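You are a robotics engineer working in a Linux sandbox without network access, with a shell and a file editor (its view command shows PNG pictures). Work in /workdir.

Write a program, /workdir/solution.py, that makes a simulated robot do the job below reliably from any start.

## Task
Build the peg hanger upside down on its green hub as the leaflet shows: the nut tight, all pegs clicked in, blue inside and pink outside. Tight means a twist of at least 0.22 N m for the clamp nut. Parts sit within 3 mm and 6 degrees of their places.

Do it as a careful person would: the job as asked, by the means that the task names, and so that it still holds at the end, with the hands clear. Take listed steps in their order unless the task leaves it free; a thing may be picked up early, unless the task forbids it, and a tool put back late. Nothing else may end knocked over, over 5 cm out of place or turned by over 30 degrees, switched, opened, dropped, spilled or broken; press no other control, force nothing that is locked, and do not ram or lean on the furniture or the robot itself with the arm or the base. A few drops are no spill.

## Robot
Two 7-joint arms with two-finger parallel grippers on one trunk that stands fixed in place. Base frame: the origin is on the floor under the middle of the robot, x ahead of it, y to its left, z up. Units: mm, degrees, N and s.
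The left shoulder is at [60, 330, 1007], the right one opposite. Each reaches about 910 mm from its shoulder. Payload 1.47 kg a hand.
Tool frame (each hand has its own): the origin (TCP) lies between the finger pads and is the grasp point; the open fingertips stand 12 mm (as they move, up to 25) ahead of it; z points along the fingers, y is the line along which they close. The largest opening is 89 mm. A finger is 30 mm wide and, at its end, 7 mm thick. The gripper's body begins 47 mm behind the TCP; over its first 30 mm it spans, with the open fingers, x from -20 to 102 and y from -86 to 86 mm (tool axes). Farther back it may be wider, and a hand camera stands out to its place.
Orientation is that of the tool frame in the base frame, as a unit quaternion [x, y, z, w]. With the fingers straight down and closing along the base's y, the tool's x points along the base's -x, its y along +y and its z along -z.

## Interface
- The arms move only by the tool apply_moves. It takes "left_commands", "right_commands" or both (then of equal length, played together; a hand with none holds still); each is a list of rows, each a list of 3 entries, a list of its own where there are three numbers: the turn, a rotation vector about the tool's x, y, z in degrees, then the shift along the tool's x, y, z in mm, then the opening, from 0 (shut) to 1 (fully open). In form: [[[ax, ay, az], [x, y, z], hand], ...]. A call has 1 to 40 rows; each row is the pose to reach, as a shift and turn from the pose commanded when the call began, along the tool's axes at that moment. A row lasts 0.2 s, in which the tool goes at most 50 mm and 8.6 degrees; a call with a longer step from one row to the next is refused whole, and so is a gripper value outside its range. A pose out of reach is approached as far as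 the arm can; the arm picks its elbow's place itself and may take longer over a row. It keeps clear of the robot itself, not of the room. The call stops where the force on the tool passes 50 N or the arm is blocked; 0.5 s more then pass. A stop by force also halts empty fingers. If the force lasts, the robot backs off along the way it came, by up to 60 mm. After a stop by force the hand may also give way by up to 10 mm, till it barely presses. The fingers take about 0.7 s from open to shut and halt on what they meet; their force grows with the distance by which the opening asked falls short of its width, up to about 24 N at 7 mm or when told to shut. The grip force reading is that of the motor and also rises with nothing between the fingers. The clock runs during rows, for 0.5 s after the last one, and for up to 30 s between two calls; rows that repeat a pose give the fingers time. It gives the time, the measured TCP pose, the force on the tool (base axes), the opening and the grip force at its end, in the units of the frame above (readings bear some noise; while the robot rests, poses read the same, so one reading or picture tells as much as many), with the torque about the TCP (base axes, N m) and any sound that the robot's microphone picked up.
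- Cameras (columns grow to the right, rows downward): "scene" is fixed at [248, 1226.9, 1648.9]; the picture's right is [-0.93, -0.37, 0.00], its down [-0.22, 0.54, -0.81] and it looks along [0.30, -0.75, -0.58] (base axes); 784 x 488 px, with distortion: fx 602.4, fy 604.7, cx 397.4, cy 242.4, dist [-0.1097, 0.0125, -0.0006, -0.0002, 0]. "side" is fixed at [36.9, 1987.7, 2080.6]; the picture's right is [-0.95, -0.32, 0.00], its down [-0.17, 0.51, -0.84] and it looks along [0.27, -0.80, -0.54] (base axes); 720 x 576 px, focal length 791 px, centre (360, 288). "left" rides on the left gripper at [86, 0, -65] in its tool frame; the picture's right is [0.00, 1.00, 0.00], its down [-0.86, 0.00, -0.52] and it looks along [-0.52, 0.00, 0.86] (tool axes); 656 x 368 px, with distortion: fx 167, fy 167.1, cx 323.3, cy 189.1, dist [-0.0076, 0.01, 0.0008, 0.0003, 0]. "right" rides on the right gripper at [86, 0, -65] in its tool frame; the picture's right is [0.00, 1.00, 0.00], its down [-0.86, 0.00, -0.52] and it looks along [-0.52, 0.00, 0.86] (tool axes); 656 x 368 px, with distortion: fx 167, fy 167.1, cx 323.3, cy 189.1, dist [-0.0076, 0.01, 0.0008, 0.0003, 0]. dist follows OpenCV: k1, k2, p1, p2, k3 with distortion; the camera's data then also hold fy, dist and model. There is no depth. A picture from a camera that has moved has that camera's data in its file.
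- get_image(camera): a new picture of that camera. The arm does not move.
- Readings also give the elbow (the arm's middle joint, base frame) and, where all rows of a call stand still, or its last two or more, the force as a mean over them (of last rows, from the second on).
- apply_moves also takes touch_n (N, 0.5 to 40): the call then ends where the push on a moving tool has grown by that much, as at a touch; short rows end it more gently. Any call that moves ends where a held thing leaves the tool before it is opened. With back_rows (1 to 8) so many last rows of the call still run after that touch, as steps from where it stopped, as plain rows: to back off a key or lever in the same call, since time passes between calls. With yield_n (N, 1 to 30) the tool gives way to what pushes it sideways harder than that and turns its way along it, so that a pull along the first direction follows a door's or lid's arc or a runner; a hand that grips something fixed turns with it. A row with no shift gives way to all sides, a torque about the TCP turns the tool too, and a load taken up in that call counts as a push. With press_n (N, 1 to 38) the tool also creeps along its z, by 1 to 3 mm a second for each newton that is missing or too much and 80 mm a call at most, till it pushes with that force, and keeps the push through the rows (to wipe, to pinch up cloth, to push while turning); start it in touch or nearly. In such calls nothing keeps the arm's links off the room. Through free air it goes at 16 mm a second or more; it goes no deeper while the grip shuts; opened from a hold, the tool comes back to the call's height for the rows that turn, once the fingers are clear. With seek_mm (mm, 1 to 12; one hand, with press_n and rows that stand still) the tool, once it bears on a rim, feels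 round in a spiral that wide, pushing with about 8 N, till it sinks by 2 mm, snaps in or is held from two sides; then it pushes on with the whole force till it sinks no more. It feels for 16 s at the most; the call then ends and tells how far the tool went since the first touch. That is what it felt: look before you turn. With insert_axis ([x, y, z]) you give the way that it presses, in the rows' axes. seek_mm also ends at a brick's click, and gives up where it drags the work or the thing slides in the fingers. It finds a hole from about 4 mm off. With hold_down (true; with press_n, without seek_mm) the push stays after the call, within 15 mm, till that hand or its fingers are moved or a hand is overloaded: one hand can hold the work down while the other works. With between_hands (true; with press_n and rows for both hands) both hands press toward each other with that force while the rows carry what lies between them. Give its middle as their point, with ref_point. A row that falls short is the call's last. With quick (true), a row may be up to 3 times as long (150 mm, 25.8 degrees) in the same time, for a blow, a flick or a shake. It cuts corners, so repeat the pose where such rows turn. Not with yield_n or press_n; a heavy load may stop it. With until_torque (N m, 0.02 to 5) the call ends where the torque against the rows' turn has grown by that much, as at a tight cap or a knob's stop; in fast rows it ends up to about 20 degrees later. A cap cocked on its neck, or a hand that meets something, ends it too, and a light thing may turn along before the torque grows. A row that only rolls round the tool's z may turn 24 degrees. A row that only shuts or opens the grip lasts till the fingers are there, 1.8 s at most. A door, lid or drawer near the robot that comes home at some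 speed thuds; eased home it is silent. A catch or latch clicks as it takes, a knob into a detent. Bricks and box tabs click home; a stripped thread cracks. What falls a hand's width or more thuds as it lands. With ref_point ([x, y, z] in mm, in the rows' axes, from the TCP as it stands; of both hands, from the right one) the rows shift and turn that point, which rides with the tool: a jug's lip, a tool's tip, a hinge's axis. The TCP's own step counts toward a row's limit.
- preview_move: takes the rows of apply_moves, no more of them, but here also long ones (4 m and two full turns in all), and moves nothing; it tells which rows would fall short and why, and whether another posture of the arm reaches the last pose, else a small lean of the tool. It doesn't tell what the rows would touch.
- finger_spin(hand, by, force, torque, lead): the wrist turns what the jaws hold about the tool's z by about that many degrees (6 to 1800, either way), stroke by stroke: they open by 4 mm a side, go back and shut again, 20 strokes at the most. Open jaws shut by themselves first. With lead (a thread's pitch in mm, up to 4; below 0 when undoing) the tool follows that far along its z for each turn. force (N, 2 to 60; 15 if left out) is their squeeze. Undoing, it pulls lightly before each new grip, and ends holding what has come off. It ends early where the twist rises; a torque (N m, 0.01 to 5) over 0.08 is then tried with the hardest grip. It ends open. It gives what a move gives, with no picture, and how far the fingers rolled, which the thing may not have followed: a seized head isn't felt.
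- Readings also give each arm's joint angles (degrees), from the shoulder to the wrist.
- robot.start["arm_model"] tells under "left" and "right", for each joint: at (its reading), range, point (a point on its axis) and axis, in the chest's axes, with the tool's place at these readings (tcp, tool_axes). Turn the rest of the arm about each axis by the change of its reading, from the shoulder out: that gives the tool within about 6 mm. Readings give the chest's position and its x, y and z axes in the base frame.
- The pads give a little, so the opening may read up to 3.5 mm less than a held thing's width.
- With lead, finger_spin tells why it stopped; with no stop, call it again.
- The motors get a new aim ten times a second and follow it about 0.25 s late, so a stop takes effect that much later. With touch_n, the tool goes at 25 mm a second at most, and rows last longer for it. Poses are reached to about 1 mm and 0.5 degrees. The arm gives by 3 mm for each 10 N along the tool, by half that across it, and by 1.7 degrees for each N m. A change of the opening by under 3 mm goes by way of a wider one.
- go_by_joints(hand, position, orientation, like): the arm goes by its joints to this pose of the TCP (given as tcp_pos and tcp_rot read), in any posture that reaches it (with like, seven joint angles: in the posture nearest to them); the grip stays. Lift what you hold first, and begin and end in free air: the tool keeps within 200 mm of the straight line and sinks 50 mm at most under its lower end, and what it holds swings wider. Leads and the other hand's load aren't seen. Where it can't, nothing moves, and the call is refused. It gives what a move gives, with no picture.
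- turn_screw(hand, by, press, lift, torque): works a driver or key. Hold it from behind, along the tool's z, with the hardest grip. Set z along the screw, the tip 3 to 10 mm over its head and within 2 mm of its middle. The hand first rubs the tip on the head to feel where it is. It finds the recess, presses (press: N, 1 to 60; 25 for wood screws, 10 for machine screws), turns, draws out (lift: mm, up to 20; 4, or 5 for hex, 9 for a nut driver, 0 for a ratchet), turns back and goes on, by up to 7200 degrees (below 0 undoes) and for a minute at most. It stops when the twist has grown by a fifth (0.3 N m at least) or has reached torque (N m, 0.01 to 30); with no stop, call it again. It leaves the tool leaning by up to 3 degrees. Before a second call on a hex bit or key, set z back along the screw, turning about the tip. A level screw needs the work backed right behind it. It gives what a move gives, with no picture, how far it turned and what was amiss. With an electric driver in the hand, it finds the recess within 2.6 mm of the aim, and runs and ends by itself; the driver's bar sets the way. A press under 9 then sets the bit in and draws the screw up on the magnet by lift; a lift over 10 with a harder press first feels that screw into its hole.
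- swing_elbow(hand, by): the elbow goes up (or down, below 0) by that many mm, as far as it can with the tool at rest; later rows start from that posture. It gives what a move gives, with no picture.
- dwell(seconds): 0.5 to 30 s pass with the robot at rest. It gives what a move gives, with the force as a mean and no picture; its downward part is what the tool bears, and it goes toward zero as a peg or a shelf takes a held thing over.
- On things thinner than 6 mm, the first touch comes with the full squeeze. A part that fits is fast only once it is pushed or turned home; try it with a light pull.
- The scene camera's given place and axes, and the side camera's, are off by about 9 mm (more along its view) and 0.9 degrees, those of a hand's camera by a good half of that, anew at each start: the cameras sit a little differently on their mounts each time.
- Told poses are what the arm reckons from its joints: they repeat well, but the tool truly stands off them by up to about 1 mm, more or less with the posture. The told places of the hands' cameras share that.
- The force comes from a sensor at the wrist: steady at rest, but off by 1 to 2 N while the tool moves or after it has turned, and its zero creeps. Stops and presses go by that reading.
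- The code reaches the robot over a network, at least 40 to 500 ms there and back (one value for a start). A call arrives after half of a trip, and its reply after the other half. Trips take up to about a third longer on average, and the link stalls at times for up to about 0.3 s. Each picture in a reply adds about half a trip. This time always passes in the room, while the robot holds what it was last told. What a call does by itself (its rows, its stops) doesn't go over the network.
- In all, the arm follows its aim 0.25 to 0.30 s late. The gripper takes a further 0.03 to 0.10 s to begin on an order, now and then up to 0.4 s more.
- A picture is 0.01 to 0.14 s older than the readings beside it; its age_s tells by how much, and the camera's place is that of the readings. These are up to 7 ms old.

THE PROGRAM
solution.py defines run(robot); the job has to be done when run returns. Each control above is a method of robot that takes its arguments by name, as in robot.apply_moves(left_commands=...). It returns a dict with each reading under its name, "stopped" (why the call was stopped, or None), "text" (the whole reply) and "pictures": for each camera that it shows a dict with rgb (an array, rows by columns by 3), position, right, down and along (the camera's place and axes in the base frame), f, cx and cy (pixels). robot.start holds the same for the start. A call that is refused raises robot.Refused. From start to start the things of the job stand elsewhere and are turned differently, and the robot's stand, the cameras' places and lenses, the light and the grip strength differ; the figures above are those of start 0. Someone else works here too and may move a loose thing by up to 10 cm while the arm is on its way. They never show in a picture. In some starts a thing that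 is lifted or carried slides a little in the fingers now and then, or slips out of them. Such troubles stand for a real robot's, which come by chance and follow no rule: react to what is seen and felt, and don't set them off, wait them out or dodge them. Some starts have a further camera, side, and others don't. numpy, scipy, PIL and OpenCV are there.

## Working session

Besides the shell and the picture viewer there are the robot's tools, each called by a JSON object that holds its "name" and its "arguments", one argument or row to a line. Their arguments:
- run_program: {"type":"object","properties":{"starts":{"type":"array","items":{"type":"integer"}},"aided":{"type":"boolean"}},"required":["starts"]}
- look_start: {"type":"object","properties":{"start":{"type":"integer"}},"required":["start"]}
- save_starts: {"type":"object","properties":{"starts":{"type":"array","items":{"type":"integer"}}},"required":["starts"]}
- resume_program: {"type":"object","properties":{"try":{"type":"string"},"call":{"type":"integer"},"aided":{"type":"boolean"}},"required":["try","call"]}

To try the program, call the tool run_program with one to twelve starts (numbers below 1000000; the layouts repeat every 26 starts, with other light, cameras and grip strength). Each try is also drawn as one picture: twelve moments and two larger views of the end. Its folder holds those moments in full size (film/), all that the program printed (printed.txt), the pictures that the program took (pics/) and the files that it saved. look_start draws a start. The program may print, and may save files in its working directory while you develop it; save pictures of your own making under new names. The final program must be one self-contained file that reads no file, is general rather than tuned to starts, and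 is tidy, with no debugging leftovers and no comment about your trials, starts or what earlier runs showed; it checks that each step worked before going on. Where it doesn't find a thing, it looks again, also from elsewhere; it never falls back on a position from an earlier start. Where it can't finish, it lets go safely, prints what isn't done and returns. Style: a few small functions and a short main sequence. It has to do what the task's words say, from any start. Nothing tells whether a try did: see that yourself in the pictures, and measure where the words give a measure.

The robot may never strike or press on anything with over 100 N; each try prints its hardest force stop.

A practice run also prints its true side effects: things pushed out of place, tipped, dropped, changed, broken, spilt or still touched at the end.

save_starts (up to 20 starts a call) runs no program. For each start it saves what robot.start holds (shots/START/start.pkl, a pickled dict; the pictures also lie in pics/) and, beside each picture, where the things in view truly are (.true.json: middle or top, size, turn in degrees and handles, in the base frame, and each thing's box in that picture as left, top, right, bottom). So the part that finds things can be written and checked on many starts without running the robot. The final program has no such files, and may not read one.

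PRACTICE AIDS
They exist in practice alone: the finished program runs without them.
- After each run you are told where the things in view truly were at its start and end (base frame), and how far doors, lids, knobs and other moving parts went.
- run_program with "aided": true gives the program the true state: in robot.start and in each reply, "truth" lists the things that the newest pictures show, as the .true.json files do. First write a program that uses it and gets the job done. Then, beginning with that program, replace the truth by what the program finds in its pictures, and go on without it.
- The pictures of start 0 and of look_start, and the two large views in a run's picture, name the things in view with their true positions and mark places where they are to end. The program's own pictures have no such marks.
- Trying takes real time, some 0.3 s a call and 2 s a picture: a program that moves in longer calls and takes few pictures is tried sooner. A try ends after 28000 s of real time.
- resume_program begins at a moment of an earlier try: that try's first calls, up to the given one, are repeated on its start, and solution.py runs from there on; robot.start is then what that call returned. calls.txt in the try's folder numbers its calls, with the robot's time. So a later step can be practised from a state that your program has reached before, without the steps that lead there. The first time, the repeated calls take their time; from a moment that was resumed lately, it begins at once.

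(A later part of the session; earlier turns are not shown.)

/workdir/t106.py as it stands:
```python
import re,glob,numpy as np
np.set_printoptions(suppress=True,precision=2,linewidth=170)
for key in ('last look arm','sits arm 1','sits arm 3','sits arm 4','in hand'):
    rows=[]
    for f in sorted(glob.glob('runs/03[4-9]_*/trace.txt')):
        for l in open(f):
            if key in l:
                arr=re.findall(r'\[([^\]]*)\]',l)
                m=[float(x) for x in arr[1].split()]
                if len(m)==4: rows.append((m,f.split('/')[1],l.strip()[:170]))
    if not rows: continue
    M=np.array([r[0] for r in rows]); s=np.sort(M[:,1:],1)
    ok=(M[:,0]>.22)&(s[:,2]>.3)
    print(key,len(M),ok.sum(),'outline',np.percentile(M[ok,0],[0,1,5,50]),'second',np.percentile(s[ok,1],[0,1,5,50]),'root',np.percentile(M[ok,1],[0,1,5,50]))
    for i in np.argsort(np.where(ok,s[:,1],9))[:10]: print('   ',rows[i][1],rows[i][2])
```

```bash
cd /workdir; cat rep.py; cat src/c_hand.py; cat t103.py | head -40
```

```text
# replay helper: pictures of a run with the program's state at that moment
from dev import *
load_src(globals(),'a','b','c','d','e','e2','f','g')
def note(*a,**k): pass
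load_src(globals(),'h')
from off import overlay as _o
import off,time
class FH: pass
class Run:
    def __init__(s,name):
        s.dir='runs/'+name; s.P=pickle.load(open(s.dir+'/pics.pkl','rb')); s.F=pickle.load(open(s.dir+'/fixed.pkl','rb'))
        s.final=s.P[-1]['state']; f=s.F['fixed']; s.fixed=f
        if name[:3]=='021': n=len(JIG)+len(s.F['tall']); s.fixed=np.r_[f[:n],f[n:][f[n:,2]<760]]
        if s.F['outline'] is not None and s.F['outline'].ndim==3: s.F['outline']=ConvexHull(cv2.boxPoints(cv2.minAreaRect(s.F['outline'][:,0].astype(np.float32)))).equations
    def at(s,i):
        p=s.P[i]; st=p['state']; k=int(p['hand']=='right'); h=FH(); h.__dict__.update(st['hands'][k]); h.name=p['hand']
        h.balance,h.mount=s.final['hands'][k]['balance'],s.final['hands'][k]['mount']
        b=Bench.__new__(Bench); b.hub=Part('hub',s.final['hub']); b.table=s.final['table']; b.fixed=s.fixed; b.tall=s.F['tall']; b.outline=s.F['outline']; b.parts=[]
        for kind,pose,m in st['parts']: q=Part(kind,pose); q.mounted=m; b.parts.append(q)
        h.held=None if h.held is None else b.parts[h.held]
        return b,h,Picture(p['pic'],h),p['truth']
def overlay(p,items,k=3,box=None,reach=1.2):
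    off.PIECES,off.find_edges=PIECES,find_edges
    return _o(p,items,k,box,reach)


# ---------------------------------------------------------------- hands

CAMERA = shift(86, 0, -65) @ turn(Y, -31)
FINGERTIP = 24


class Trouble(Exception):
    """A step didn't work."""


def pointing(yaw, tilt=0.0):
    """Fingers down with the camera on the side of yaw, then tilted so that they point that way."""
    return turn(Z, yaw) @ turn(X, 180) @ turn(Y, tilt)


class Hand:
    """One arm with its gripper and its camera.

    grip is the tool's pose in the frame of the held part; sound tells whether a peg last snapped in or popped out.
    """

    def __init__(self, robot, name):
        self.robot, self.name, self.side = robot, name, 1 if name == "left" else -1
        model, chest = robot.start["arm_model"][name], np.array(robot.start["chest position"])
        self.zero, self.limits = np.array(model["at"]), np.array(model["range"])
        self.points = np.array(model["point"]) + chest
        self.axes = np.array(model["axis"]) / np.linalg.norm(model["axis"], axis=1, keepdims=True)
        self.zero_pose = shift(*(model["tcp"] + chest))
        self.zero_pose[:3, :3] = Rotation.from_matrix(np.transpose(model["tool_axes"])).as_matrix()
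        self.shoulder = self.points[0]
        self.home = shift(*self.shoulder + [270, 190 * self.side, 50]) @ pointing(0)
        self.balance, self.mount, self.opening, self.sound = None, np.zeros(6), 89.0, None
        self.held = self.hold = self.grip = None
        self.read(robot.start)

    def read(self, reply):
        self.pose = shift(*reply[self.name + "_tcp_pos"])
        self.pose[:3, :3] = Rotation.from_quat(reply[self.name + "_tcp_rot"]).as_matrix()
        self.width, self.joints = reply[self.name + "_grip_width"], np.array(reply[self.name + "_joint angles"])
        self.text = reply["text"]
        self.sound = [self.sound, *re.findall("snap|pop", self.text)][-1]
        if self.held:
            self.held.pose = self.pose @ inv(self.grip)
            if self.width < 4:
                self.held = None
                raise Trouble("a part slipped out of the fingers")
        return reply["stopped"]

    def forward(self, joints):
        """Tool poses for rows of joint angles, with each joint's point and axis."""
        frame, points, axes = np.tile(np.eye(4), (len(joints), 1, 1)), [], []
        for point, axis, angle in zip(self.points, self.axes, (joints - self.zero).T):
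            points.append(frame[:, :3] @ np.r_[point, 1])
            axes.append(frame[:, :3, :3] @ axis)
            frame = frame @ (shift(*point) @ turn(axis, angle) @ shift(*-point))
        return frame @ self.zero_pose, np.stack(points, 1), np.stack(axes, 1)

    def solve(self, poses, like=None):
        """Joint angles for a stack of poses, with the elbow up or like given ones, and whether each is well within reach."""
        poses = np.reshape(poses, (-1, 4, 4))
        joints = np.tile([0, 30, 0, 75, 0, 60, 0.0] if like is None else like, (len(poses), 1))
        if like is None:
            joints[:, 0] = np.sign(self.axes[0, 2]) * bearing(place(poses) - 200 * poses[:, :3, 2] - self.shoulder)
            roll = inv(self.forward(joints)[0]) @ poses
            joints[:, 6] = np.sign(self.axes[0, 2]) * bearing(roll[:, :2, 0] + roll[:, 1::-1, 1] * [1, -1])
        for _ in range(16):
            tools, points, axes = self.forward(joints)
            twist = Rotation.from_matrix(poses[:, :3, :3] @ tools[:, :3, :3].transpose(0, 2, 1)).as_rotvec()
            error = np.c_[(place(poses) - place(tools)) / 300, twist]
            slope = np.concatenate([np.cross(axes, place(tools)[:, None] - points) / 300, axes], 2)
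            slope[:, 2] = 0
            step = slope @ np.linalg.solve(slope.transpose(0, 2, 1) @ slope + 1e-3 * np.eye(6), error[..., None])
            joints += np.degrees(step[..., 0]) / np.maximum(1, abs(step).max(1) / 0.45)
            joints[:, 3] = np.maximum(joints[:, 3], 33)
        if like is None:
            joints[:, 6] = (joints[:, 6] + 180) % 360 - 180
        inside = ((joints > self.limits[:, 0] + 6) & (joints < self.limits[:, 1] - 6)).all(1)
        return joints, inside & (np.linalg.norm(error, axis=1) < 0.002)

    def reaches(self, poses, rise=0):
        """Which poses of a stack are within reach, also when lifted by rise."""
        poses = np.reshape(poses, (-1, 4, 4))
        good = np.linalg.norm(place(poses) - 250 * poses[:, :3, 2] - self.shoulder, axis=1) < 790
        for height in {0, rise}:
            if good.any():
                good[good] = self.solve(shift(z=height) @ poses[good])[1]
        return good

    def raised(self, pose, height):
        """The pose lifted to a height and drawn in toward the shoulder as far as the reach asks for."""
        inward = ring(bearing(self.shoulder - place(pose)))
        poses = np.array([shift(*inward[:2] * way, max(height - pose[2, 3], 0)) @ pose for way in range(0, 120, 4)])
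        return poses[self.reaches(poses).argmax()]

    def swing(self, goal):
        """Goes by the joints, in legs so short that the robot has no other way to choose; tells whether it was stopped."""
        ends = np.linspace(self.joints, goal, 2 + int(abs(goal - self.joints).max() / 55))
        for joints, way in zip(ends[1:], np.linspace(ends[:-1], ends[1:], 9, axis=1)):
            poses = self.forward(way)[0]
            try:
                stopped = self.read(self.robot.go_by_joints(hand=self.name, position=place(poses[-1]).tolist(), like=joints.tolist(),
                                                            orientation=Rotation.from_matrix(poses[-1, :3, :3]).as_quat().tolist()))
            except self.robot.Refused:
                stopped = self.move(*poses[1:])
            if stopped:
                return True

    def move(self, *poses, opening=None, step=30.0, rest=0, **options):
        """Goes through the poses in straight lines; tells why the call was stopped, if it was."""
        self.opening = self.opening if opening is None else min(opening, 89)
        rows, last = [], np.zeros(6)
        for pose in poses or [self.pose]:
            goal = unscrew(inv(self.pose) @ pose)
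            count = 1 + int(max(np.linalg.norm(goal[:3] - last[:3]) / step, np.linalg.norm(goal[3:] - last[3:]) / 7))
            rows += [[row[3:].tolist(), row[:3].tolist(), self.opening / 89]
                     for row in np.linspace(last, goal, count + 1)[1:]]
            last = goal
        rows += rows[-1:] * rest
        try:
            return self.read(self.robot.apply_moves(**{self.name + "_commands": rows}, **options))
        except self.robot.Refused as refusal:
            raise Trouble(f"a move was refused ({refusal})") from refusal

    def press(self, force, rest=2, **options):
        """Pushes straight down, however the tool is tilted."""
        return self.move(rest=rest, press_n=force, insert_axis=(-self.pose[2, :3]).tolist(), **options)

    def body(self):
        """Points of the gripper and of what it holds, in the tool frame."""
        held = apply(inv(self.grip), SHAPES[self.held.kind]) if self.held else np.zeros((0, 3))
        return np.r_[gripper(round(self.width)), held]

    def picture(self):
        """A new picture; the first one, which shows mostly table, sets the white balance."""
        data = self.robot.get_image(camera=self.name)["pictures"][self.name]
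        if self.balance is None:
            rgb = data["rgb"].reshape(-1, 3)
            self.balance = TABLE_BROWN / np.median(rgb[rgb[:, 0] > 1.3 * rgb[:, 2] + 3], 0)
        return Picture(data, self)
from rep import *
import rep
new=rep.best_fit
def old(pictures, poses, pieces, spread, frame=None):
    corners = apply(poses[0], pieces[0].corners)
    inside = np.linspace(corners, corners.mean(0), 4)
    near = sorted(pictures, key=lambda picture: -((picture.sample(inside).max(-1) > 1) / picture.distance(inside)).sum())[:4]
    fits = [measure(near, pose, pieces, spread, frame) for pose in poses]
    return max(((pose, met.max(0)) for pose, met in fits), key=lambda result: result[1].sum())
for d in ('035_start116','037_start159'):
    r=Run(d); k=26; pics=[r.at(i)[2] for i in range(k)]; b=r.at(k)[0]
    byhand={n:[p for p in pics[:18] if p.hand.name==n] for n in('right','left')}
    use=[p for v in byhand.values() for p in v[:4]+v[-1:]]+pics[18:]
    clear=[p.without(apply(b.hub.pose,JIG)) for p in use]; points=plane(place(b.hub.pose)[:2]+50,(330,720),b.table)
    show=lambda ps:[(*p.middle()[:2].round(1).tolist(),round(bearing(p.pose[:3,0]))) for p in sorted(ps,key=lambda p:p.middle()[0]) if p.kind=='arm']
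    print(d,'run',show(b.parts)); print('  true',sorted((*t['centre'][:2],t['yaw']) for t in truth(int(d.split('start')[1])%26)[0] if t['name']=='hanger arm'))
    for name,f in (('old',old),('new',new)):
        rep.best_fit=f; print('  ',name,show([p for p in find_upright(clear,points,'arm') if b.is_open(p.middle())]))
```

```bash
cd /workdir; sed -i "s/arr\[1\].split()/arr[1].replace(',',' ').split()/" t106.py; python3 t106.py
```

```text
last look arm 283 268 outline [0.23 0.36 0.51 0.94] second [0.   0.   0.62 1.  ] root [0.   0.   0.31 1.  ]
    034_start78 # last look arm [-0.01, 0.12, 0.0, 0.0, 0.0, -0.06] [0.5, 0.75, 0.0, 0.0] 0 ERR [0.3 0.2 0.5] yaw 0.2 tilt 0
    036_start142 # last look arm [0.22, -0.17, 0.0, 0.0, 0.0, 0.09] [0.29, 0.0, 0.0, 1.0] 1
    036_start133 # last look arm [-12.54, -2.73, 0.0, -0.0, 0.0, 3.42] [0.39, 1.0, 0.0, 0.0] -1.0
    035_start115 # last look arm [-0.03, 1.3, 0.0, 0.0, 0.0, 0.01] [0.41, 0.94, 0.0, 0.0] 0
    037_start167 # last look arm [0.59, -0.41, 0.0, 0.0, 0.0, 0.31] [0.49, 0.89, 0.0, 0.0] 0
    035_start119 # last look arm [-3.73, -0.25, 0.0, 0.0, 0.0, -0.41] [0.45, 0.0, 1.0, 0.0] -1.0
    035_start116 # last look arm [0.01, -1.9, 0.0, 0.0, 0.0, -0.09] [0.37, 0.0, 0.0, 1.0] -0.3
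    036_start133 # last look arm [7.96, 0.31, 0.0, -0.0, 0.0, 1.91] [0.37, 0.0, 0.88, 0.19] 0.5
    036_start130 # last look arm [-0.04, 0.5, 0.0, 0.0, 0.0, -0.29] [0.59, 0.89, 0.0, 0.25] 0
    035_start116 # last look arm [-0.17, 0.61, 0.0, 0.0, 0.0, -0.12] [0.8, 0.0, 0.31, 0.25] 0
sits arm 1 236 234 outline [0.42 0.62 0.73 0.91] second [0.   0.55 1.   1.  ] root [0.   0.55 0.81 1.  ]
    035_start116 # sits arm 1 [-0.13, 1.59, 5.01, 0.0, 0.0, -0.07] [0.73, 0.0, 0.0, 0.5] -0.9
    037_start167 # sits arm 1 [-1.44, 0.08, 1.69, 0.0, 0.0, 0.12] [0.42, 0.95, 0.0, 0.0] 0
    035_start115 # sits arm 1 [-1.95, 2.48, 1.21, 0.0, 0.0, 0.34] [0.81, 0.55, 1.0, 0.0] 1
    037_start167 # sits arm 1 [0.03, 1.7, 1.54, 0.0, 0.0, 0.08] [0.87, 0.56, 1.0, 0.0] 1
    036_start137 # sits arm 1 [-0.57, -0.3, 0.59, 0.0, 0.0, 0.06] [0.7, 0.6, 1.0, 0.0] 1
    034_start85 # sits arm 1 [-1.68, 0.87, 1.14, 0.0, 0.0, -0.31] [0.73, 1.0, 0.75, 0.0] 0 ERR [-0.6 -1.2  0.4] yaw -0.3 tilt 0
    037_start168 # sits arm 1 [-0.73, 1.68, 0.36, 0.0, 0.0, -0.18] [0.68, 0.0, 0.88, 1.0] 1
    035_start118 # sits arm 1 [0.87, 1.13, 0.83, 0.0, 0.0, -0.48] [0.85, 0.88, 1.0, 0.0] 1
    034_start60 # sits arm 1 [0.03, -0.57, 0.56, 0.0, 0.0, -0.1] [0.84, 1.0, 1.0, 1.0] 1 ERR [-0.2  0.4  0.4] yaw -0.1 tilt 0
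    034_start60 # sits arm 1 [-0.05, 0.5, 0.41, 0.0, 0.0, 0.06] [1.0, 1.0, 1.0, 1.0] 1 ERR [0.1 0.4 0.3] yaw 0.1 tilt 0
sits arm 3 928 822 outline [0.29 0.32 0.37 0.81] second [0. 0. 0. 1.] root [0. 0. 0. 0.]
    037_start177 # sits arm 3 [1.0, -0.7, -0.73, 0.0, 0.0, 0.38] [0.4, 0.0, 0.0, 1.0] 0
    037_start176 # sits arm 3 [-1.01, 0.29, 1.52, 0.0, 0.0, -0.04] [0.36, 0.0, 0.0, 0.62] 0
    037_start179 # sits arm 3 [0.15, 0.26, 0.75, 0.0, 0.0, 0.18] [0.38, 0.0, 0.0, 0.75] 0
    037_start179 # sits arm 3 [0.09, -0.51, 0.16, 0.0, 0.0, 0.26] [0.4, 0.0, 0.0, 0.81] 0
    037_start175 # sits arm 3 [0.13, -0.91, 0.05, 0.0, 0.0, 0.6] [0.36, 0.0, 0.0, 0.75] 0
    037_start176 # sits arm 3 [-0.18, -0.1, 0.25, 0.0, 0.0, -0.87] [0.45, 0.0, 0.0, 0.81] 0
    037_start176 # sits arm 3 [-0.56, -0.35, 1.07, 0.0, 0.0, -0.17] [0.52, 0.0, 0.0, 1.0] 0
    037_start176 # sits arm 3 [0.64, -0.25, 0.2, 0.0, 0.0, -0.06] [0.48, 0.0, 0.0, 1.0] 0
    037_start175 # sits arm 3 [0.8, -0.96, -0.65, 0.0, 0.0, 0.75] [0.39, 0.0, 0.0, 0.75] 0
    037_start171 # sits arm 3 [-0.03, -0.0, 0.82, 0.0, 0.0, 0.05] [0.41, 0.0, 0.0, 0.5] 0
sits arm 4 2 1 outline [0.34 0.34 0.34 0.34] second [0.19 0.19 0.19 0.19] root [0.19 0.19 0.19 0.19]
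    035_start116 # sits arm 4 [0.87, 2.67, -3.52, 0.0, 0.0, -1.96] [0.34, 0.19, 0.12, 0.31] -0.9
    036_start142 # sits arm 4 [1.89, -1.05, 1.06, 0.0, 0.0, 0.28] [0.09, 0.0, 0.44, 0.31] -0.6Traceback (most recent call last):
  File "/workdir/t106.py", line 9, in <module>
    m=[float(x) for x in arr[1].replace(',',' ').split()]
                         ~~~^^^
IndexError: list index out of range
```

```bash
cd /workdir; cat tmp/spy.py; grep -n -B3 -m2 "last look arm" runs/037_start177/trace.txt | cut -c1-200;  grep -n -B2 -m2 "sits arm 3" runs/037_start177/trace.txt | cut -c1-200; ls runs/03[5-7]*/pics.pkl | wc -l; du -sh runs/037_start177/pics.pkl
```

```text
import pickle, time as _time, traceback
np.set_printoptions(suppress=True, precision=1, linewidth=200)
class Spy:
    """dev only: logs every call"""
    KNOWN = ('t:', 'left_', 'right_', 'chest', 'left joints', 'right joints')
    def __init__(s, robot):
        s.robot, s.start, s.n, s.out, s.pics, s.Refused = robot, robot.start, 0, open('trace.txt', 'w'), [], robot.Refused
        s.clock = _time.process_time(); s.truth = None; s.states = []; s.last = robot.start
    def note(s, *a): print('   #', *a, file=s.out, flush=True)
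    def __getattr__(s, name):
        def call(**k):
            cpu = _time.process_time() - s.clock
            hand = k.get('hand') or k.get('camera') or ('left' if 'left_commands' in k else 'right')
            rows = k.get(hand + '_commands')
            opts = {a: np.round(b, 2).tolist() for a, b in k.items() if a not in ('hand', 'camera', 'orientation', 'like', 'insert_axis', 'position') and 'commands' not in a}
            try: r = getattr(s.robot, name)(**k)
            except Exception as e:
                print('REFUSED', name, hand, k.get('position'), opts, e, file=s.out, flush=True); raise
            s.n += 1
            if name == 'get_image':
                s.truth = r.get('truth')
                s.pics.append(dict(n=s.n, hand=hand, pic=r['pictures'][hand], truth=r.get('truth'), state=_state()))
                print(s.n, 'pic', hand, len(s.pics) - 1, f'cpu {cpu:.1f}' if cpu > 1 else '', file=s.out, flush=True)
            else:
                extra = [l.split('; the commanded')[0].replace('the force on the tool changed by as much as was asked', 'TOUCH')[:200] for l in r['text'].split('\n') if not l.startswith(s.KNOWN)]
                if name == 'go_by_joints':
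                    dj = np.array(r[hand + '_joint angles']) - k['like']
                    if abs(dj).max() > 4: extra.append(f'JOINTS {dj.round().tolist()}')
                print(s.n, r.get('t'), name[:5], hand[0], f'{len(rows)}r' if rows else '', opts or '', r.get(hand + '_tcp_pos'), 'F', r.get(hand + '_ft_force'), 'w', r.get(hand + '_grip_width'), extra or '', f'cpu {cpu:.1f}' if cpu > 1 else '', file=s.out, flush=True)
            s.clock = _time.process_time()
            return r
        return call
BENCH = []
_init = Bench.__init__
def _init2(s, robot): _init(s, robot); BENCH.append(s)
Bench.__init__ = _init2
def _state():
    if not BENCH: return None
    b = BENCH[0]
    return dict(hub=b.hub and b.hub.pose, table=b.table, parts=[(p.kind, p.pose.copy(), p.mounted) for p in b.parts],
                hands=[dict(pose=h.pose, width=h.width, mount=h.mount, balance=h.balance, grip=h.grip, held=b.parts.index(h.held) if h.held in b.parts else None) for h in b.hands])
def _err(pose, kind):
    if not SPY.truth: return ''
    name, c = {'arm': ('hanger arm', (66.5, 0, 7)), 'nut': ('clamp nut', (0, 0, 11))}.get(kind, ('swivel peg', (0, 0, 40.3)))
    c = apply(pose, c); th = [t for t in SPY.truth if t['name'] == name]
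    if not th: return 'no truth'
    t = min(th, key=lambda t: np.linalg.norm(c - t['centre']))
    return f"ERR {c - t['centre']} yaw {(bearing(pose[:3, 0]) - t.get('yaw', 0) + 180) % 360 - 180:.1f} tilt {t.get('tilt')}"
def note(*a, part=None, kind=None, pick=None, goal=None, parts=None):
    a = [np.round(x, 2).tolist() if isinstance(x, np.ndarray) else x for x in a]
    if part is not None: a.append(_err(part, kind))
    if pick is not None:
        k = pick.hold; g = k.rest @ pick.grip; f = pick.grip @ shift(z=k.back); a += ['rest', pick.part.rest(), 'cost', round(pick.cost)]
        a += [pick.hand.name, 'at', place(pick.part.pose), 'grip', place(f), 'tilt', round(np.degrees(np.arcsin(g[0, 2]))), 'side', int(g[0, 0] < 0) * 180, 'slant', unscrew(pick.route[0] @ inv(pick.part.pose @ pick.grip))[3:], 'exit', place(pick.route[3]) - place(pick.route[1]), 'drawn', round(float(apart(pick.route[1], pick.route[2]))), 'goal', None if goal is None else np.r_[place(goal), bearing(goal[:3, 0])]]
    if parts is not None: a += ['\n     ' + '; '.join(f"{p.kind} {p.middle()[:2].round().astype(int).tolist()}" for p in parts if not p.mounted)]
    if a[0] == "survey": import resource; a.insert(1, f"{resource.getrusage(0).ru_maxrss // 1000} MB")
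    SPY.note(*a)
def final_check():
    b = BENCH[0]
    if not SPY.truth or not b.hub: return
    hand = b.hands[1]
    b.view(hand, place(b.hub.pose), 0, 330, 0); T = SPY.truth; b.park(hand)
    hub = [t for t in T if "hub" in t["name"]]; c = np.array(hub[0]["centre"] if hub else place(b.hub.pose)); yaw = hub[0]["yaw"] + 90 if hub else 0
    rel = lambda t: np.array(t["centre"]) - c
    ang = lambda t: round((bearing(rel(t)) + 36) % 72 - 36, 1)
    pegs = [t for t in T if "peg" in t["name"] and abs(t["centre"][2] - 839.5) < 1.1]
    print("END hub", yaw if hub else None, "arms", sum("arm" in t["name"] and t["centre"][2] == 801 for t in T), "nut", [t["centre"][2] for t in T if "nut" in t["name"]], "pegs", len(pegs), "outer", [float(ang(t)) for t in pegs if np.hypot(*rel(t)[:2]) > 130], "tilt", max([t["tilt"] for t in pegs], default=0))
_run = run
def run(robot):
    global SPY
    SPY = Spy(robot)
    try:
        _run(SPY)
        final_check()
    except Exception: SPY.note(traceback.format_exc()); raise
    finally:
        if BENCH: pickle.dump(dict(fixed=BENCH[0].fixed.astype(np.float32), tall=getattr(BENCH[0], 'tall', None), outline=BENCH[0].outline), open('fixed.pkl', 'wb'))
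        pickle.dump(SPY.pics, open('pics.pkl', 'wb'))
112-109 191.0 go_by r   [539.3, 172.8, 848.1] F [-1.1, -0.4, -1.9] w 88.8  
113-110 192.4 apply r 4r  [538.9, 173.5, 781.2] F [-0.9, -0.6, -1.3] w 27.7  
114-111 pic right 26 
115:   # last look arm [-1.39, -0.06, 0.0, 0.0, 0.0, 0.04] [0.78, 0.62, 1.0, 0.44] 1 
--
138-130 225.1 go_by l   [455.1, 270.0, 827.3] F [0.4, -1.1, 0.2] w 88.8 ['JOINTS [-10.0, 0.0, 10.0, 0.0, 0.0, 0.0, -0.0]'] 
139-131 226.5 apply l 4r  [455.2, 270.5, 776.6] F [0.4, -0.7, 0.2] w 27.7  
140-132 pic left 29 
141:   # last look arm [-0.28, 0.03, 0.0, 0.0, 0.0, -0.08] [0.99, 1.0, 1.0, 1.0] 1 
242-215 355.3 go_by l   [401.2, 10.1, 896.1] F [0.2, 0.1, 0.1] w 88.8  
243-216 pic left 43 
244:   # sits arm 3 [-0.3, 0.57, 0.15, 0.0, 0.0, -0.11] [1.0, 1.0, 1.0, 1.0] 1 
245:   # sits arm 3 [-0.22, 0.27, -0.47, 0.0, 0.0, -0.03] [0.96, 1.0, 1.0, 1.0] 1 
36
66M	runs/037_start177/pics.pkl
```

```bash
cd /workdir; cat runs/041_start205/printed.txt; cat src/g_plan.py
```

```text
Looking again: a part slipped out of the fingers.
Looking again: a part slipped out of the fingers.
Looking again: no pink peg is found within reach.
Looking again: no pink peg is found within reach.
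Looking again: no pink peg is found within reach.
Looking again: no pink peg is found within reach.
Looking again: no pink peg is found within reach.
Looking again: no pink peg is found within reach.
Looking again: no pink peg is found within reach.
Looking again: no pink peg is found within reach.
Stopped: a pink peg couldn't be fitted. Not fitted: 1 x pink peg


# ---------------------------------------------------------------- planning

class Hold:
    """How a part is held that rests in a certain way.

    A grip is a cost and a frame on the part that lies back mm ahead of the TCP. A slant is a cost, a swivel,
    a roll and an opening: the hand comes down turned by so much, and the closing fingers turn the part into
    the grip. The hand takes a last look from hover mm over a pick, and goes straight for clear mm over a goal.
    """

    def __init__(self, rest, grips, slants, width, spread, back=FINGERTIP, hover=28, clear=25):
        self.costs, self.frames = (np.array(column) for column in zip(*sorted(grips, key=lambda grip: grip[0])))
        self.grips, self.slants, self.back, self.rest = self.frames @ shift(z=-back), sorted(slants), back, rest
        self.width, self.opening, self.hover, self.clear, self.spread = width, self.slants[0][3], hover, clear, spread

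    def up(self, pose):
        return pose[:3, :3] @ self.rest[2, :3]

    def picks(self, pose, swivel, roll, opening):
        frames = pose @ self.frames
        frames[:, :3, :3] = turn(self.up(pose), swivel)[:3, :3] @ frames[:, :3, :3]
        return shift(*self.up(pose) * (opening / 2 + 4) * sine(roll)) @ frames @ turn(X, roll) @ shift(z=-self.back)


def both_ways(*angles):
    return sorted({sign * angle for angle in angles for sign in (1, -1)})


def lengthwise(rest, stations, width, swivels=(0, 15, 30)):
    """The hold of a long part that lies on the table; stations are costs and places along it, from its middle."""
    leans = [(tilt, 0) for tilt in both_ways(0, 12, 24, 36) + [48, 58]] + [(0, 4.5)]
    grips = [(cost + abs(tilt) / 8 + higher + 2 * (side == 0),
              inv(rest) @ flat(x, 0, 2.5 + 15 * sine(tilt) + higher, side)
              @ shift(13 * np.sign(tilt) * sine(tilt)) @ pointing(0, tilt))
             for cost, x in stations for side in (0, 180) for tilt, higher in leans]
    slants = [(abs(swivel) / 4 + abs(roll) / 2, swivel, roll, {0: 28, 15: 36, 30: 48, 45: 64}[abs(swivel)])
              for swivel in both_ways(*swivels) for roll in both_ways(0, 5, 10)]
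    return Hold(rest, grips, slants, width, (4 * (rest[2, 2] > 0.9), 3, 0, 0, 0, 2))


def nut_hold(rest, height, width):
    grips = [(tilt / 4, inv(rest) @ shift(z=height + 15 * sine(tilt)) @ pointing(0, tilt)) for tilt in range(0, 51, 10)]
    slants = [(abs(swivel) / 90, swivel, 0, width + 13) for swivel in range(-180, 180, 15)]
    return Hold(rest, grips, slants, width, (4, 4, 0, 0, 0, 0), hover=32, clear=17)


def peg_holds(upright, *others):
    grips = [(abs(z - 54) / 5 + abs(tilt) / 8, shift(z=z) @ pointing(side, tilt))
             for z in (47, 54, 62, 72) for side in (0, 180) for tilt in both_ways(0, 8, 16, 24, 32) + [40, 48]]
    slants = [(abs(swivel) / 4, swivel, 0, 26 + abs(swivel) // 5) for swivel in both_ways(0, 15, 30)]
    stations = [(1, -22), (0, -14), (30, -2), (30, 12), (30, 26)]
    return [Hold(upright, grips, slants, 12, (0.25, 1, 0, 0, 0, 0), back=0, hover=60, clear=55)] + [
        lengthwise(rest, stations, width) for rest, width in zip(others, (13, 13, 17, 17))]


ARM_STATIONS = [(abs(x - 52) / 20 + max(x - 102, 0) / 4, x - 66.5) for x in [*range(2, 133, 10), 137, 142]]

# One hold for each way of resting. Only an upright one sets a part in its place; from the others it changes hands.
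HOLDS = {"arm": [lengthwise(RESTS["arm"][0], ARM_STATIONS, 18, (0, 15, 30, 45))] +
                [lengthwise(rest, [(abs(abs(x) - 45) / 10, x) for x in range(-65, 66, 10)], width)
                 for rest, width in zip(RESTS["arm"][1:], (13, 13, 18))],
         "nut": [nut_hold(RESTS["nut"][0], 6.5, 33), nut_hold(RESTS["nut"][1], 12, 72)],
         **{colour: peg_holds(*RESTS[colour]) for colour in SOCKETS}}
RISE, HAND_OVER, SET_ASIDE = 80, 20, 40
EXITS = [(np.zeros(2), 0)] + [(way * ring(heading)[:2], yaw) for yaw in (0, 25, -25, 50, -50)
                              for way in range(20, 121, 20) for heading in range(0, 360, 30)]

# A goal is a place on a host part: its pose in the host's frame, and the (cost, yaw) turns that it allows.
Goal = namedtuple("Goal", "host offset turns")
Pick = namedtuple("Pick", "cost hand part hold grip opening route")


def way_out(hand, part, lifted, grip, body, tops, floor):
    """The hand's route from just over a pick to free air; a part under the jig is drawn out, if need be first along its length."""
    def is_free(start, end):
        if np.allclose(start, end):
            return True
        line = start @ screw(np.linspace(0, unscrew(inv(start) @ end), 14))
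        rubs = (floor.over(apply(line @ inv(grip), shape)) < 0).sum(1)
        return ((rubs - np.minimum.accumulate(rubs)).max() < 5 and all(tops.room(pose, body) > 1.5 for pose in line[::-1])
                and hand.reaches(line, RISE - 15).all())

    shape, outward = SHAPES[part.kind][::3], ring(bearing(apply(lifted, FINGERTIP * Z) - part.middle()))
    for drawn in (shift(*way * outward) @ lifted for way in (0, 20, 40, 60)):
        if not is_free(lifted, drawn):
            return None
        for way, yaw in EXITS:
            out = shift(*way) @ about(shift(*apply(drawn, FINGERTIP * Z)), turn(Z, yaw)) @ drawn
            if tops.room(out @ inv(grip), shape) > 0 and is_free(drawn, out):
                return [lifted, drawn, out, shift(z=RISE - 15) @ out]


def pick_options(bench, part, skipped=None):
    """The cheapest way to take a part up, for each hand and grip that has one."""
    hold, found = HOLDS[part.kind][part.rest()], {}
    tops, floor = bench.heights(part, skipped), bench.heights(part, skipped, under=45)
    up = hold.up(part.pose)
    descent = np.array([shift(*up * way) for way in np.linspace(0, hold.hover, 1 if up[2] > 0.999 else 4)])
    for hand, (cost, swivel, roll, opening) in itertools.product(bench.hands, hold.slants):
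        todo = np.array([i for i in range(len(hold.grips)) if (hand, i) not in found], int)
        if len(hold.grips) - len(todo) > 40:
            continue
        picks = hold.picks(part.pose, swivel, roll, opening)
        for i in todo[hand.reaches(picks[todo], RISE)]:
            if tops.room(descent @ picks[i], gripper(opening)) < 1:
                continue
            if swivel and part.kind == "arm":
                swept = about(shift(*place(part.pose @ hold.frames[i])), turn(up, np.linspace(0, 0.9 * swivel, 7))) @ part.pose
                if floor.room(swept, SHAPES["arm"]) < -1:
                    continue
            route = way_out(hand, part, shift(*15 * up) @ picks[i], hold.grips[i], gripper(opening), tops, floor)
            if route:
                found[hand, i] = Pick(cost + hold.costs[i], hand, part, hold, hold.grips[i], opening, np.array([picks[i], *route]))
    return found


def place_options(bench, name, goal, skipped=None):
    """The cheapest turn of a goal, as (cost, offset), for each hand and grip that can put a part there."""
    hold, tops, found = HOLDS[name][0], bench.heights(skipped), {}
    usable = np.arange(1 if name == "nut" else len(hold.grips))
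    for hand, (cost, yaw) in itertools.product(bench.hands, sorted(goal.turns)):
        todo = np.array([i for i in usable if (hand, i) not in found], int)
        tools = goal.host.pose @ goal.offset @ turn(Z, yaw) @ hold.grips
        for i in todo[hand.reaches(tools[todo], hold.clear)]:
            if tops.room(tools[i], gripper(hold.opening)) > -2:
                found[hand, i] = cost, goal.offset @ turn(Z, yaw)
    return found


def cheapest(picks, places, stalls=0):
    """The cheapest (cost, pick, offset) that takes a part to a goal.

    offset is None if the part is to be set aside first, which gets dearer with each move that filled no goal.
    """
    ways = [(pick.cost + SET_ASIDE * (1 + stalls), pick, None) for pick in picks.values()]
    takers = {hand: way for (hand, _), way in places.items()}
    for key, pick in picks.items():
        if pick.part.rest():
            ways += [(pick.cost + HAND_OVER, pick, way[1])
                     for hand, way in takers.items() if hand is not pick.hand and pick.cost < 30]
        elif key in places:
            ways.append((pick.cost + places[key][0], pick, places[key][1]))
    return min(ways, key=lambda way: way[0], default=(1000, None, None))


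def next_move(bench, name, picks, goals, stalls=0):
    """Shares the goals out among the loose parts, and gives the pick, the goal and the offset to begin with."""
    parts, places = list(picks), [place_options(bench, name, goal) for goal in goals]
    ways = [[cheapest(picks[part], options, stalls) for options in places] for part in parts]
    costs = np.reshape([[way[0] for way in row] for row in ways], (len(parts), len(goals)))
    pairs = [(i, j) for i, j in zip(*linear_sum_assignment(costs ** 1.5)) if ways[i][j][1]]
    if not pairs:
        raise Trouble(f"no {NAMES[name]} is found within reach")
    i, j = min(pairs, key=lambda pair: apart(parts[pair[0]].pose @ MIDDLES[name], bench.hub.pose) if name == "arm" else -costs[pair])
    return ways[i][j][1], goals[j], ways[i][j][2]


def pushes(part):
    """Pushes on a lying part, each as a point on it, a way, and the pose in which that should leave the part."""
    middle, half = part.pose @ MIDDLES[part.kind], {"arm": 76, "nut": 0}.get(part.kind, 40)
    stations, headings = both_ways(0, 0.6 * half, 0.95 * half), range(0, 360, 90 if half else 30)
    for station, heading, length in itertools.product(stations, headings, (20, 40, 70)):
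        point = apply(middle, station * X) + (1 if part.kind == "arm" else -4) * Z
        way = length * ring(bearing(middle[:3, 0]) + heading)
        swing = np.degrees(np.arctan(length * ring(heading)[1] * station / (station ** 2 + half ** 2 / 3 + 1)))
        if heading % 180 or not station:
            yield point, way, shift(*point + way) @ turn(Z, swing) @ shift(*-point) @ part.pose


def push_route(hands, body, tops, own, point, way):
    """A hand and its route for a push with the lowest end of its body: in along the fingers, and then the way itself."""
    def is_free(start, end):
        return not any(tops.hits(apply(pose, body)).any() for pose in np.linspace(end, start, 9))

    front, ahead, backs = body[body[:, 2] > -16], ring(bearing(way)), np.arange(0, 120, 2)
    yaws = bearing(way) + sorted(range(0, 360, 15), key=lambda yaw: -sine(yaw))
    for roll, tilt, yaw in itertools.product((0, 30, -30), (0, 15, 30, -30, 45, -45, 55, 63), yaws):
        tool = pointing(yaw, tilt) @ turn(X, roll)
        tips = apply(tool, front)
        tool = shift(*point - tips[tips[:, 2] < tips[:, 2].min() + 1].mean(0)) @ tool
        touching = (own.over(apply(tool, front) - backs[:, None, None] * ahead) < 1.5).any(1)
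        start = shift(*-ahead * backs[touching].max(initial=0)) @ tool
        for back, hand in itertools.product((30, 60, 100, 150) if is_free(start, shift(*way + 6 * ahead) @ start) else (), hands):
            route = np.array([start @ shift(z=-back), start, shift(*way + 6 * ahead) @ start])
            room = min(tops.room(route[0], body), own.room(route[0], body))
            if room > 3 and is_free(*route[:2]) and hand.reaches(route, 40).all():
                return hand, route


def pushers(bench):
    """What there is to push with, as hands, their body and a pick: the shut fingers, or a peg that sticks far out of them."""
    yield bench.hands, gripper(0), None
    picks = [pick for kind in SOCKETS for peg in bench.loose(kind) if not peg.rest() for pick in pick_options(bench, peg).values()]
    for hand, pick in {pick.hand: pick for pick in sorted(picks, key=lambda pick: inv(pick.grip)[2, 3] - pick.cost / 10)}.items():
        yield [hand], np.r_[gripper(pick.hold.width), apply(inv(pick.grip), SHAPES[pick.part.kind])], pick


def best_push(bench, part):
    """A push into the open, as the pick of a peg to push with, a hand, its route and the part's pose after it.

    If possible it is one that frees the part at once.
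    """
    def helps(pose):
        return (crowding(pose) < 0.96 * crowding(part.pose)
                and max(rubs(pose), rubs((pose + part.pose) / 2)) <= rubs(part.pose) + 0.05
                and bench.from_edge(apply(pose, shape)).min() > 15 and bench.is_open(apply(pose, shape)).all())

    tops, own, shape, found = bench.heights(part), Heights(part.points(), bench.table - 9), SHAPES[part.kind][::3], []
    tall = ndimage.gaussian_filter(np.minimum(tops.tops - bench.table, 60), 25)
    crowding = lambda pose: np.quantile(tall[tops.cells(apply(pose, shape))], 0.2)
    rubs = lambda pose: tops.hits(apply(shift(z=2) @ pose, shape)).mean()
    helpful = sorted((push for push in pushes(part) if helps(push[2])), key=lambda push: crowding(push[2]))
    for hands, body, stick in pushers(bench):
        routes = ((push_route(hands, body, tops, own, point, way), pose) for point, way, pose in helpful)
        for route, pose in itertools.islice(((route, pose) for route, pose in routes if route), 8):
            found.append((len(pick_options(bench, Part(part.kind, pose), part)), -crowding(pose), (stick, *route, pose)))
            if found[-1][0] >= 20:
                break
        if any(count for count, *_ in found):
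            break
    return max(found, key=lambda push: push[:2])[2] if found else None


def resting_places(bench, hand):
    """Stacks of poses at which the held part could rest: empty holes of the rack for an upright peg, else the table."""
    if hand.hold is HOLDS[hand.held.kind][0] and hand.held.kind in SOCKETS:
        return [hole @ turn(Z, both_ways(0, 30, 150) + [180]) for hole in bench.holes
                if all(apart(hole, part.pose) > 10 for part in bench.parts if part is not hand.held)]
    spots = plane(place(bench.hub.pose)[:2], (200, 500), bench.table, 40).reshape(-1, 3)
    spots = spots[bench.from_edge(spots) > np.ptp(SHAPES[hand.held.kind], axis=0).max() / 2 + 30]
    return [shift(*spot) @ turn(Z, np.arange(0, 360, 20)) @ hand.hold.rest
            for spot in sorted(spots, key=lambda spot: spot[0] + 0.5 * abs(spot[1] - hand.pose[1, 3] / 2))]


def free_spot(bench, hand, goal):
    """A pose at which the held part can be put down, and best be taken on to the goal if there is one."""
    part, tops = hand.held, bench.heights(hand.held)
    margin, lift = (20, 2) if hand.hold.back else (0, STEM + 1)
    around = np.array([shift(*margin * ring(heading)[:2], lift) for heading in range(0, 360, 60)])
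    places, found = goal and place_options(bench, part.kind, goal, part), []
    for poses in resting_places(bench, hand):
        for pose in poses[hand.reaches(poses @ hand.grip, RISE)]:
            if (tops.room(around @ pose, SHAPES[part.kind]) > 0
                    and tops.room(shift(z=1 - lift) @ around @ pose @ hand.grip, gripper(hand.hold.opening)) > 0):
                found.append((cheapest(pick_options(bench, Part(part.kind, pose), part), places)[0] if goal else 0, pose))
                break
        if found and (found[-1][0] % HAND_OVER < 5 and found[-1][0] < SET_ASIDE or len(found) > 20):
            break
    return min(found, key=lambda way: way[0])[1] if found else bare_spot(bench, hand)


def clearings(bench):
    """Places on the table between the arms, first the open ones, where a part that falls is easy to take up."""
    spots = plane((530, 30), (150, 450), bench.table, 60).reshape(-1, 3)
    room = np.minimum(KDTree(bench.fixed[:, :2]).query(spots[:, :2])[0], bench.from_edge(spots) - 40)
    return spots[np.argsort(abs(spots[:, 1]) / 20 - np.minimum(room, 110))]


def bare_spot(bench, hand):
    """A pose of the held part on a clear piece of the table, just as it hangs in a hand that points down."""
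    tops, body = bench.heights(hand.held), np.r_[hand.body(), gripper(hand.hold.opening)]
    for spot, yaw in itertools.product(clearings(bench), (0, 90)):
        tool = shift(*spot + (body[:, 2].max() + 1) * Z) @ pointing(yaw)
        if bench.from_edge(spot) > 100 and tops.room(tool, body) > 0 and hand.reaches(tool, RISE)[0]:
            return tool @ inv(hand.grip)
    raise Trouble(f"there is no room to put the {hand.held.name} down")


def meeting_place(bench, giver, taker, grip):
    """A pose of the held part in free air at which the hands come to it from either side, as much from above as can be."""
    tops, across = bench.heights(giver.held), np.eye(4)
    across[:3, :3] = Rotation.align_vectors([giver.side * Y], [grip[:3, 2] - giver.grip[:3, 2]])[0].as_matrix()
    turns = turn(Z, [0, 25, -25])[:, None] @ turn(Y, np.arange(0, 360, 20)) @ across @ shift(*-place(grip + giver.grip) / 2)
    turns = sorted(turns.reshape(-1, 4, 4), key=lambda pose: (pose @ (grip + giver.grip))[2, 2].round(1))[:30]
    for spot, z in itertools.product(clearings(bench), (120, 190, 260)):
        poses = shift(*spot + z * Z) @ turns
        for hand, tool in ((giver, giver.grip), (taker, grip)):
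            poses = poses[hand.reaches(poses @ tool) & hand.reaches(poses @ tool @ shift(z=-120))]
        for pose in poses:
            if tops.room(pose @ giver.grip, giver.body()) > 30 and tops.room(pose @ grip, gripper(50)) > 30:
                return pose


def taking_over(bench, giver, goal):
    """The cheapest pick by which the other hand can take the held part on to a goal, and the goal's offset for it."""
    part, hold = giver.held, HOLDS[giver.held.kind][0]
    others, body = KDTree(apply(giver.grip, gripper(round(giver.width) + 12))), gripper(hold.opening)
    places = place_options(bench, part.kind, goal, part)
    for (taker, i), (_, offset) in sorted(places.items(), key=lambda way: way[1][0] + hold.costs[way[0][1]]):
        descent = np.array([shift(z=way) for way in (0, hold.hover / 2, hold.hover)]) @ hold.grips[i]
        gaps = (others.query(apply(tool, body), distance_upper_bound=30)[0] for tool in descent)
        if taker is not giver and all((gap > 4.5 - 0.08 * np.minimum(body[:, 2], 0)).all() for gap in gaps):
            pose = meeting_place(bench, giver, taker, hold.grips[i])
            if pose is not None:
                return Pick(0, taker, part, hold, hold.grips[i], hold.opening, pose @ descent), offset
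    return None, None
```

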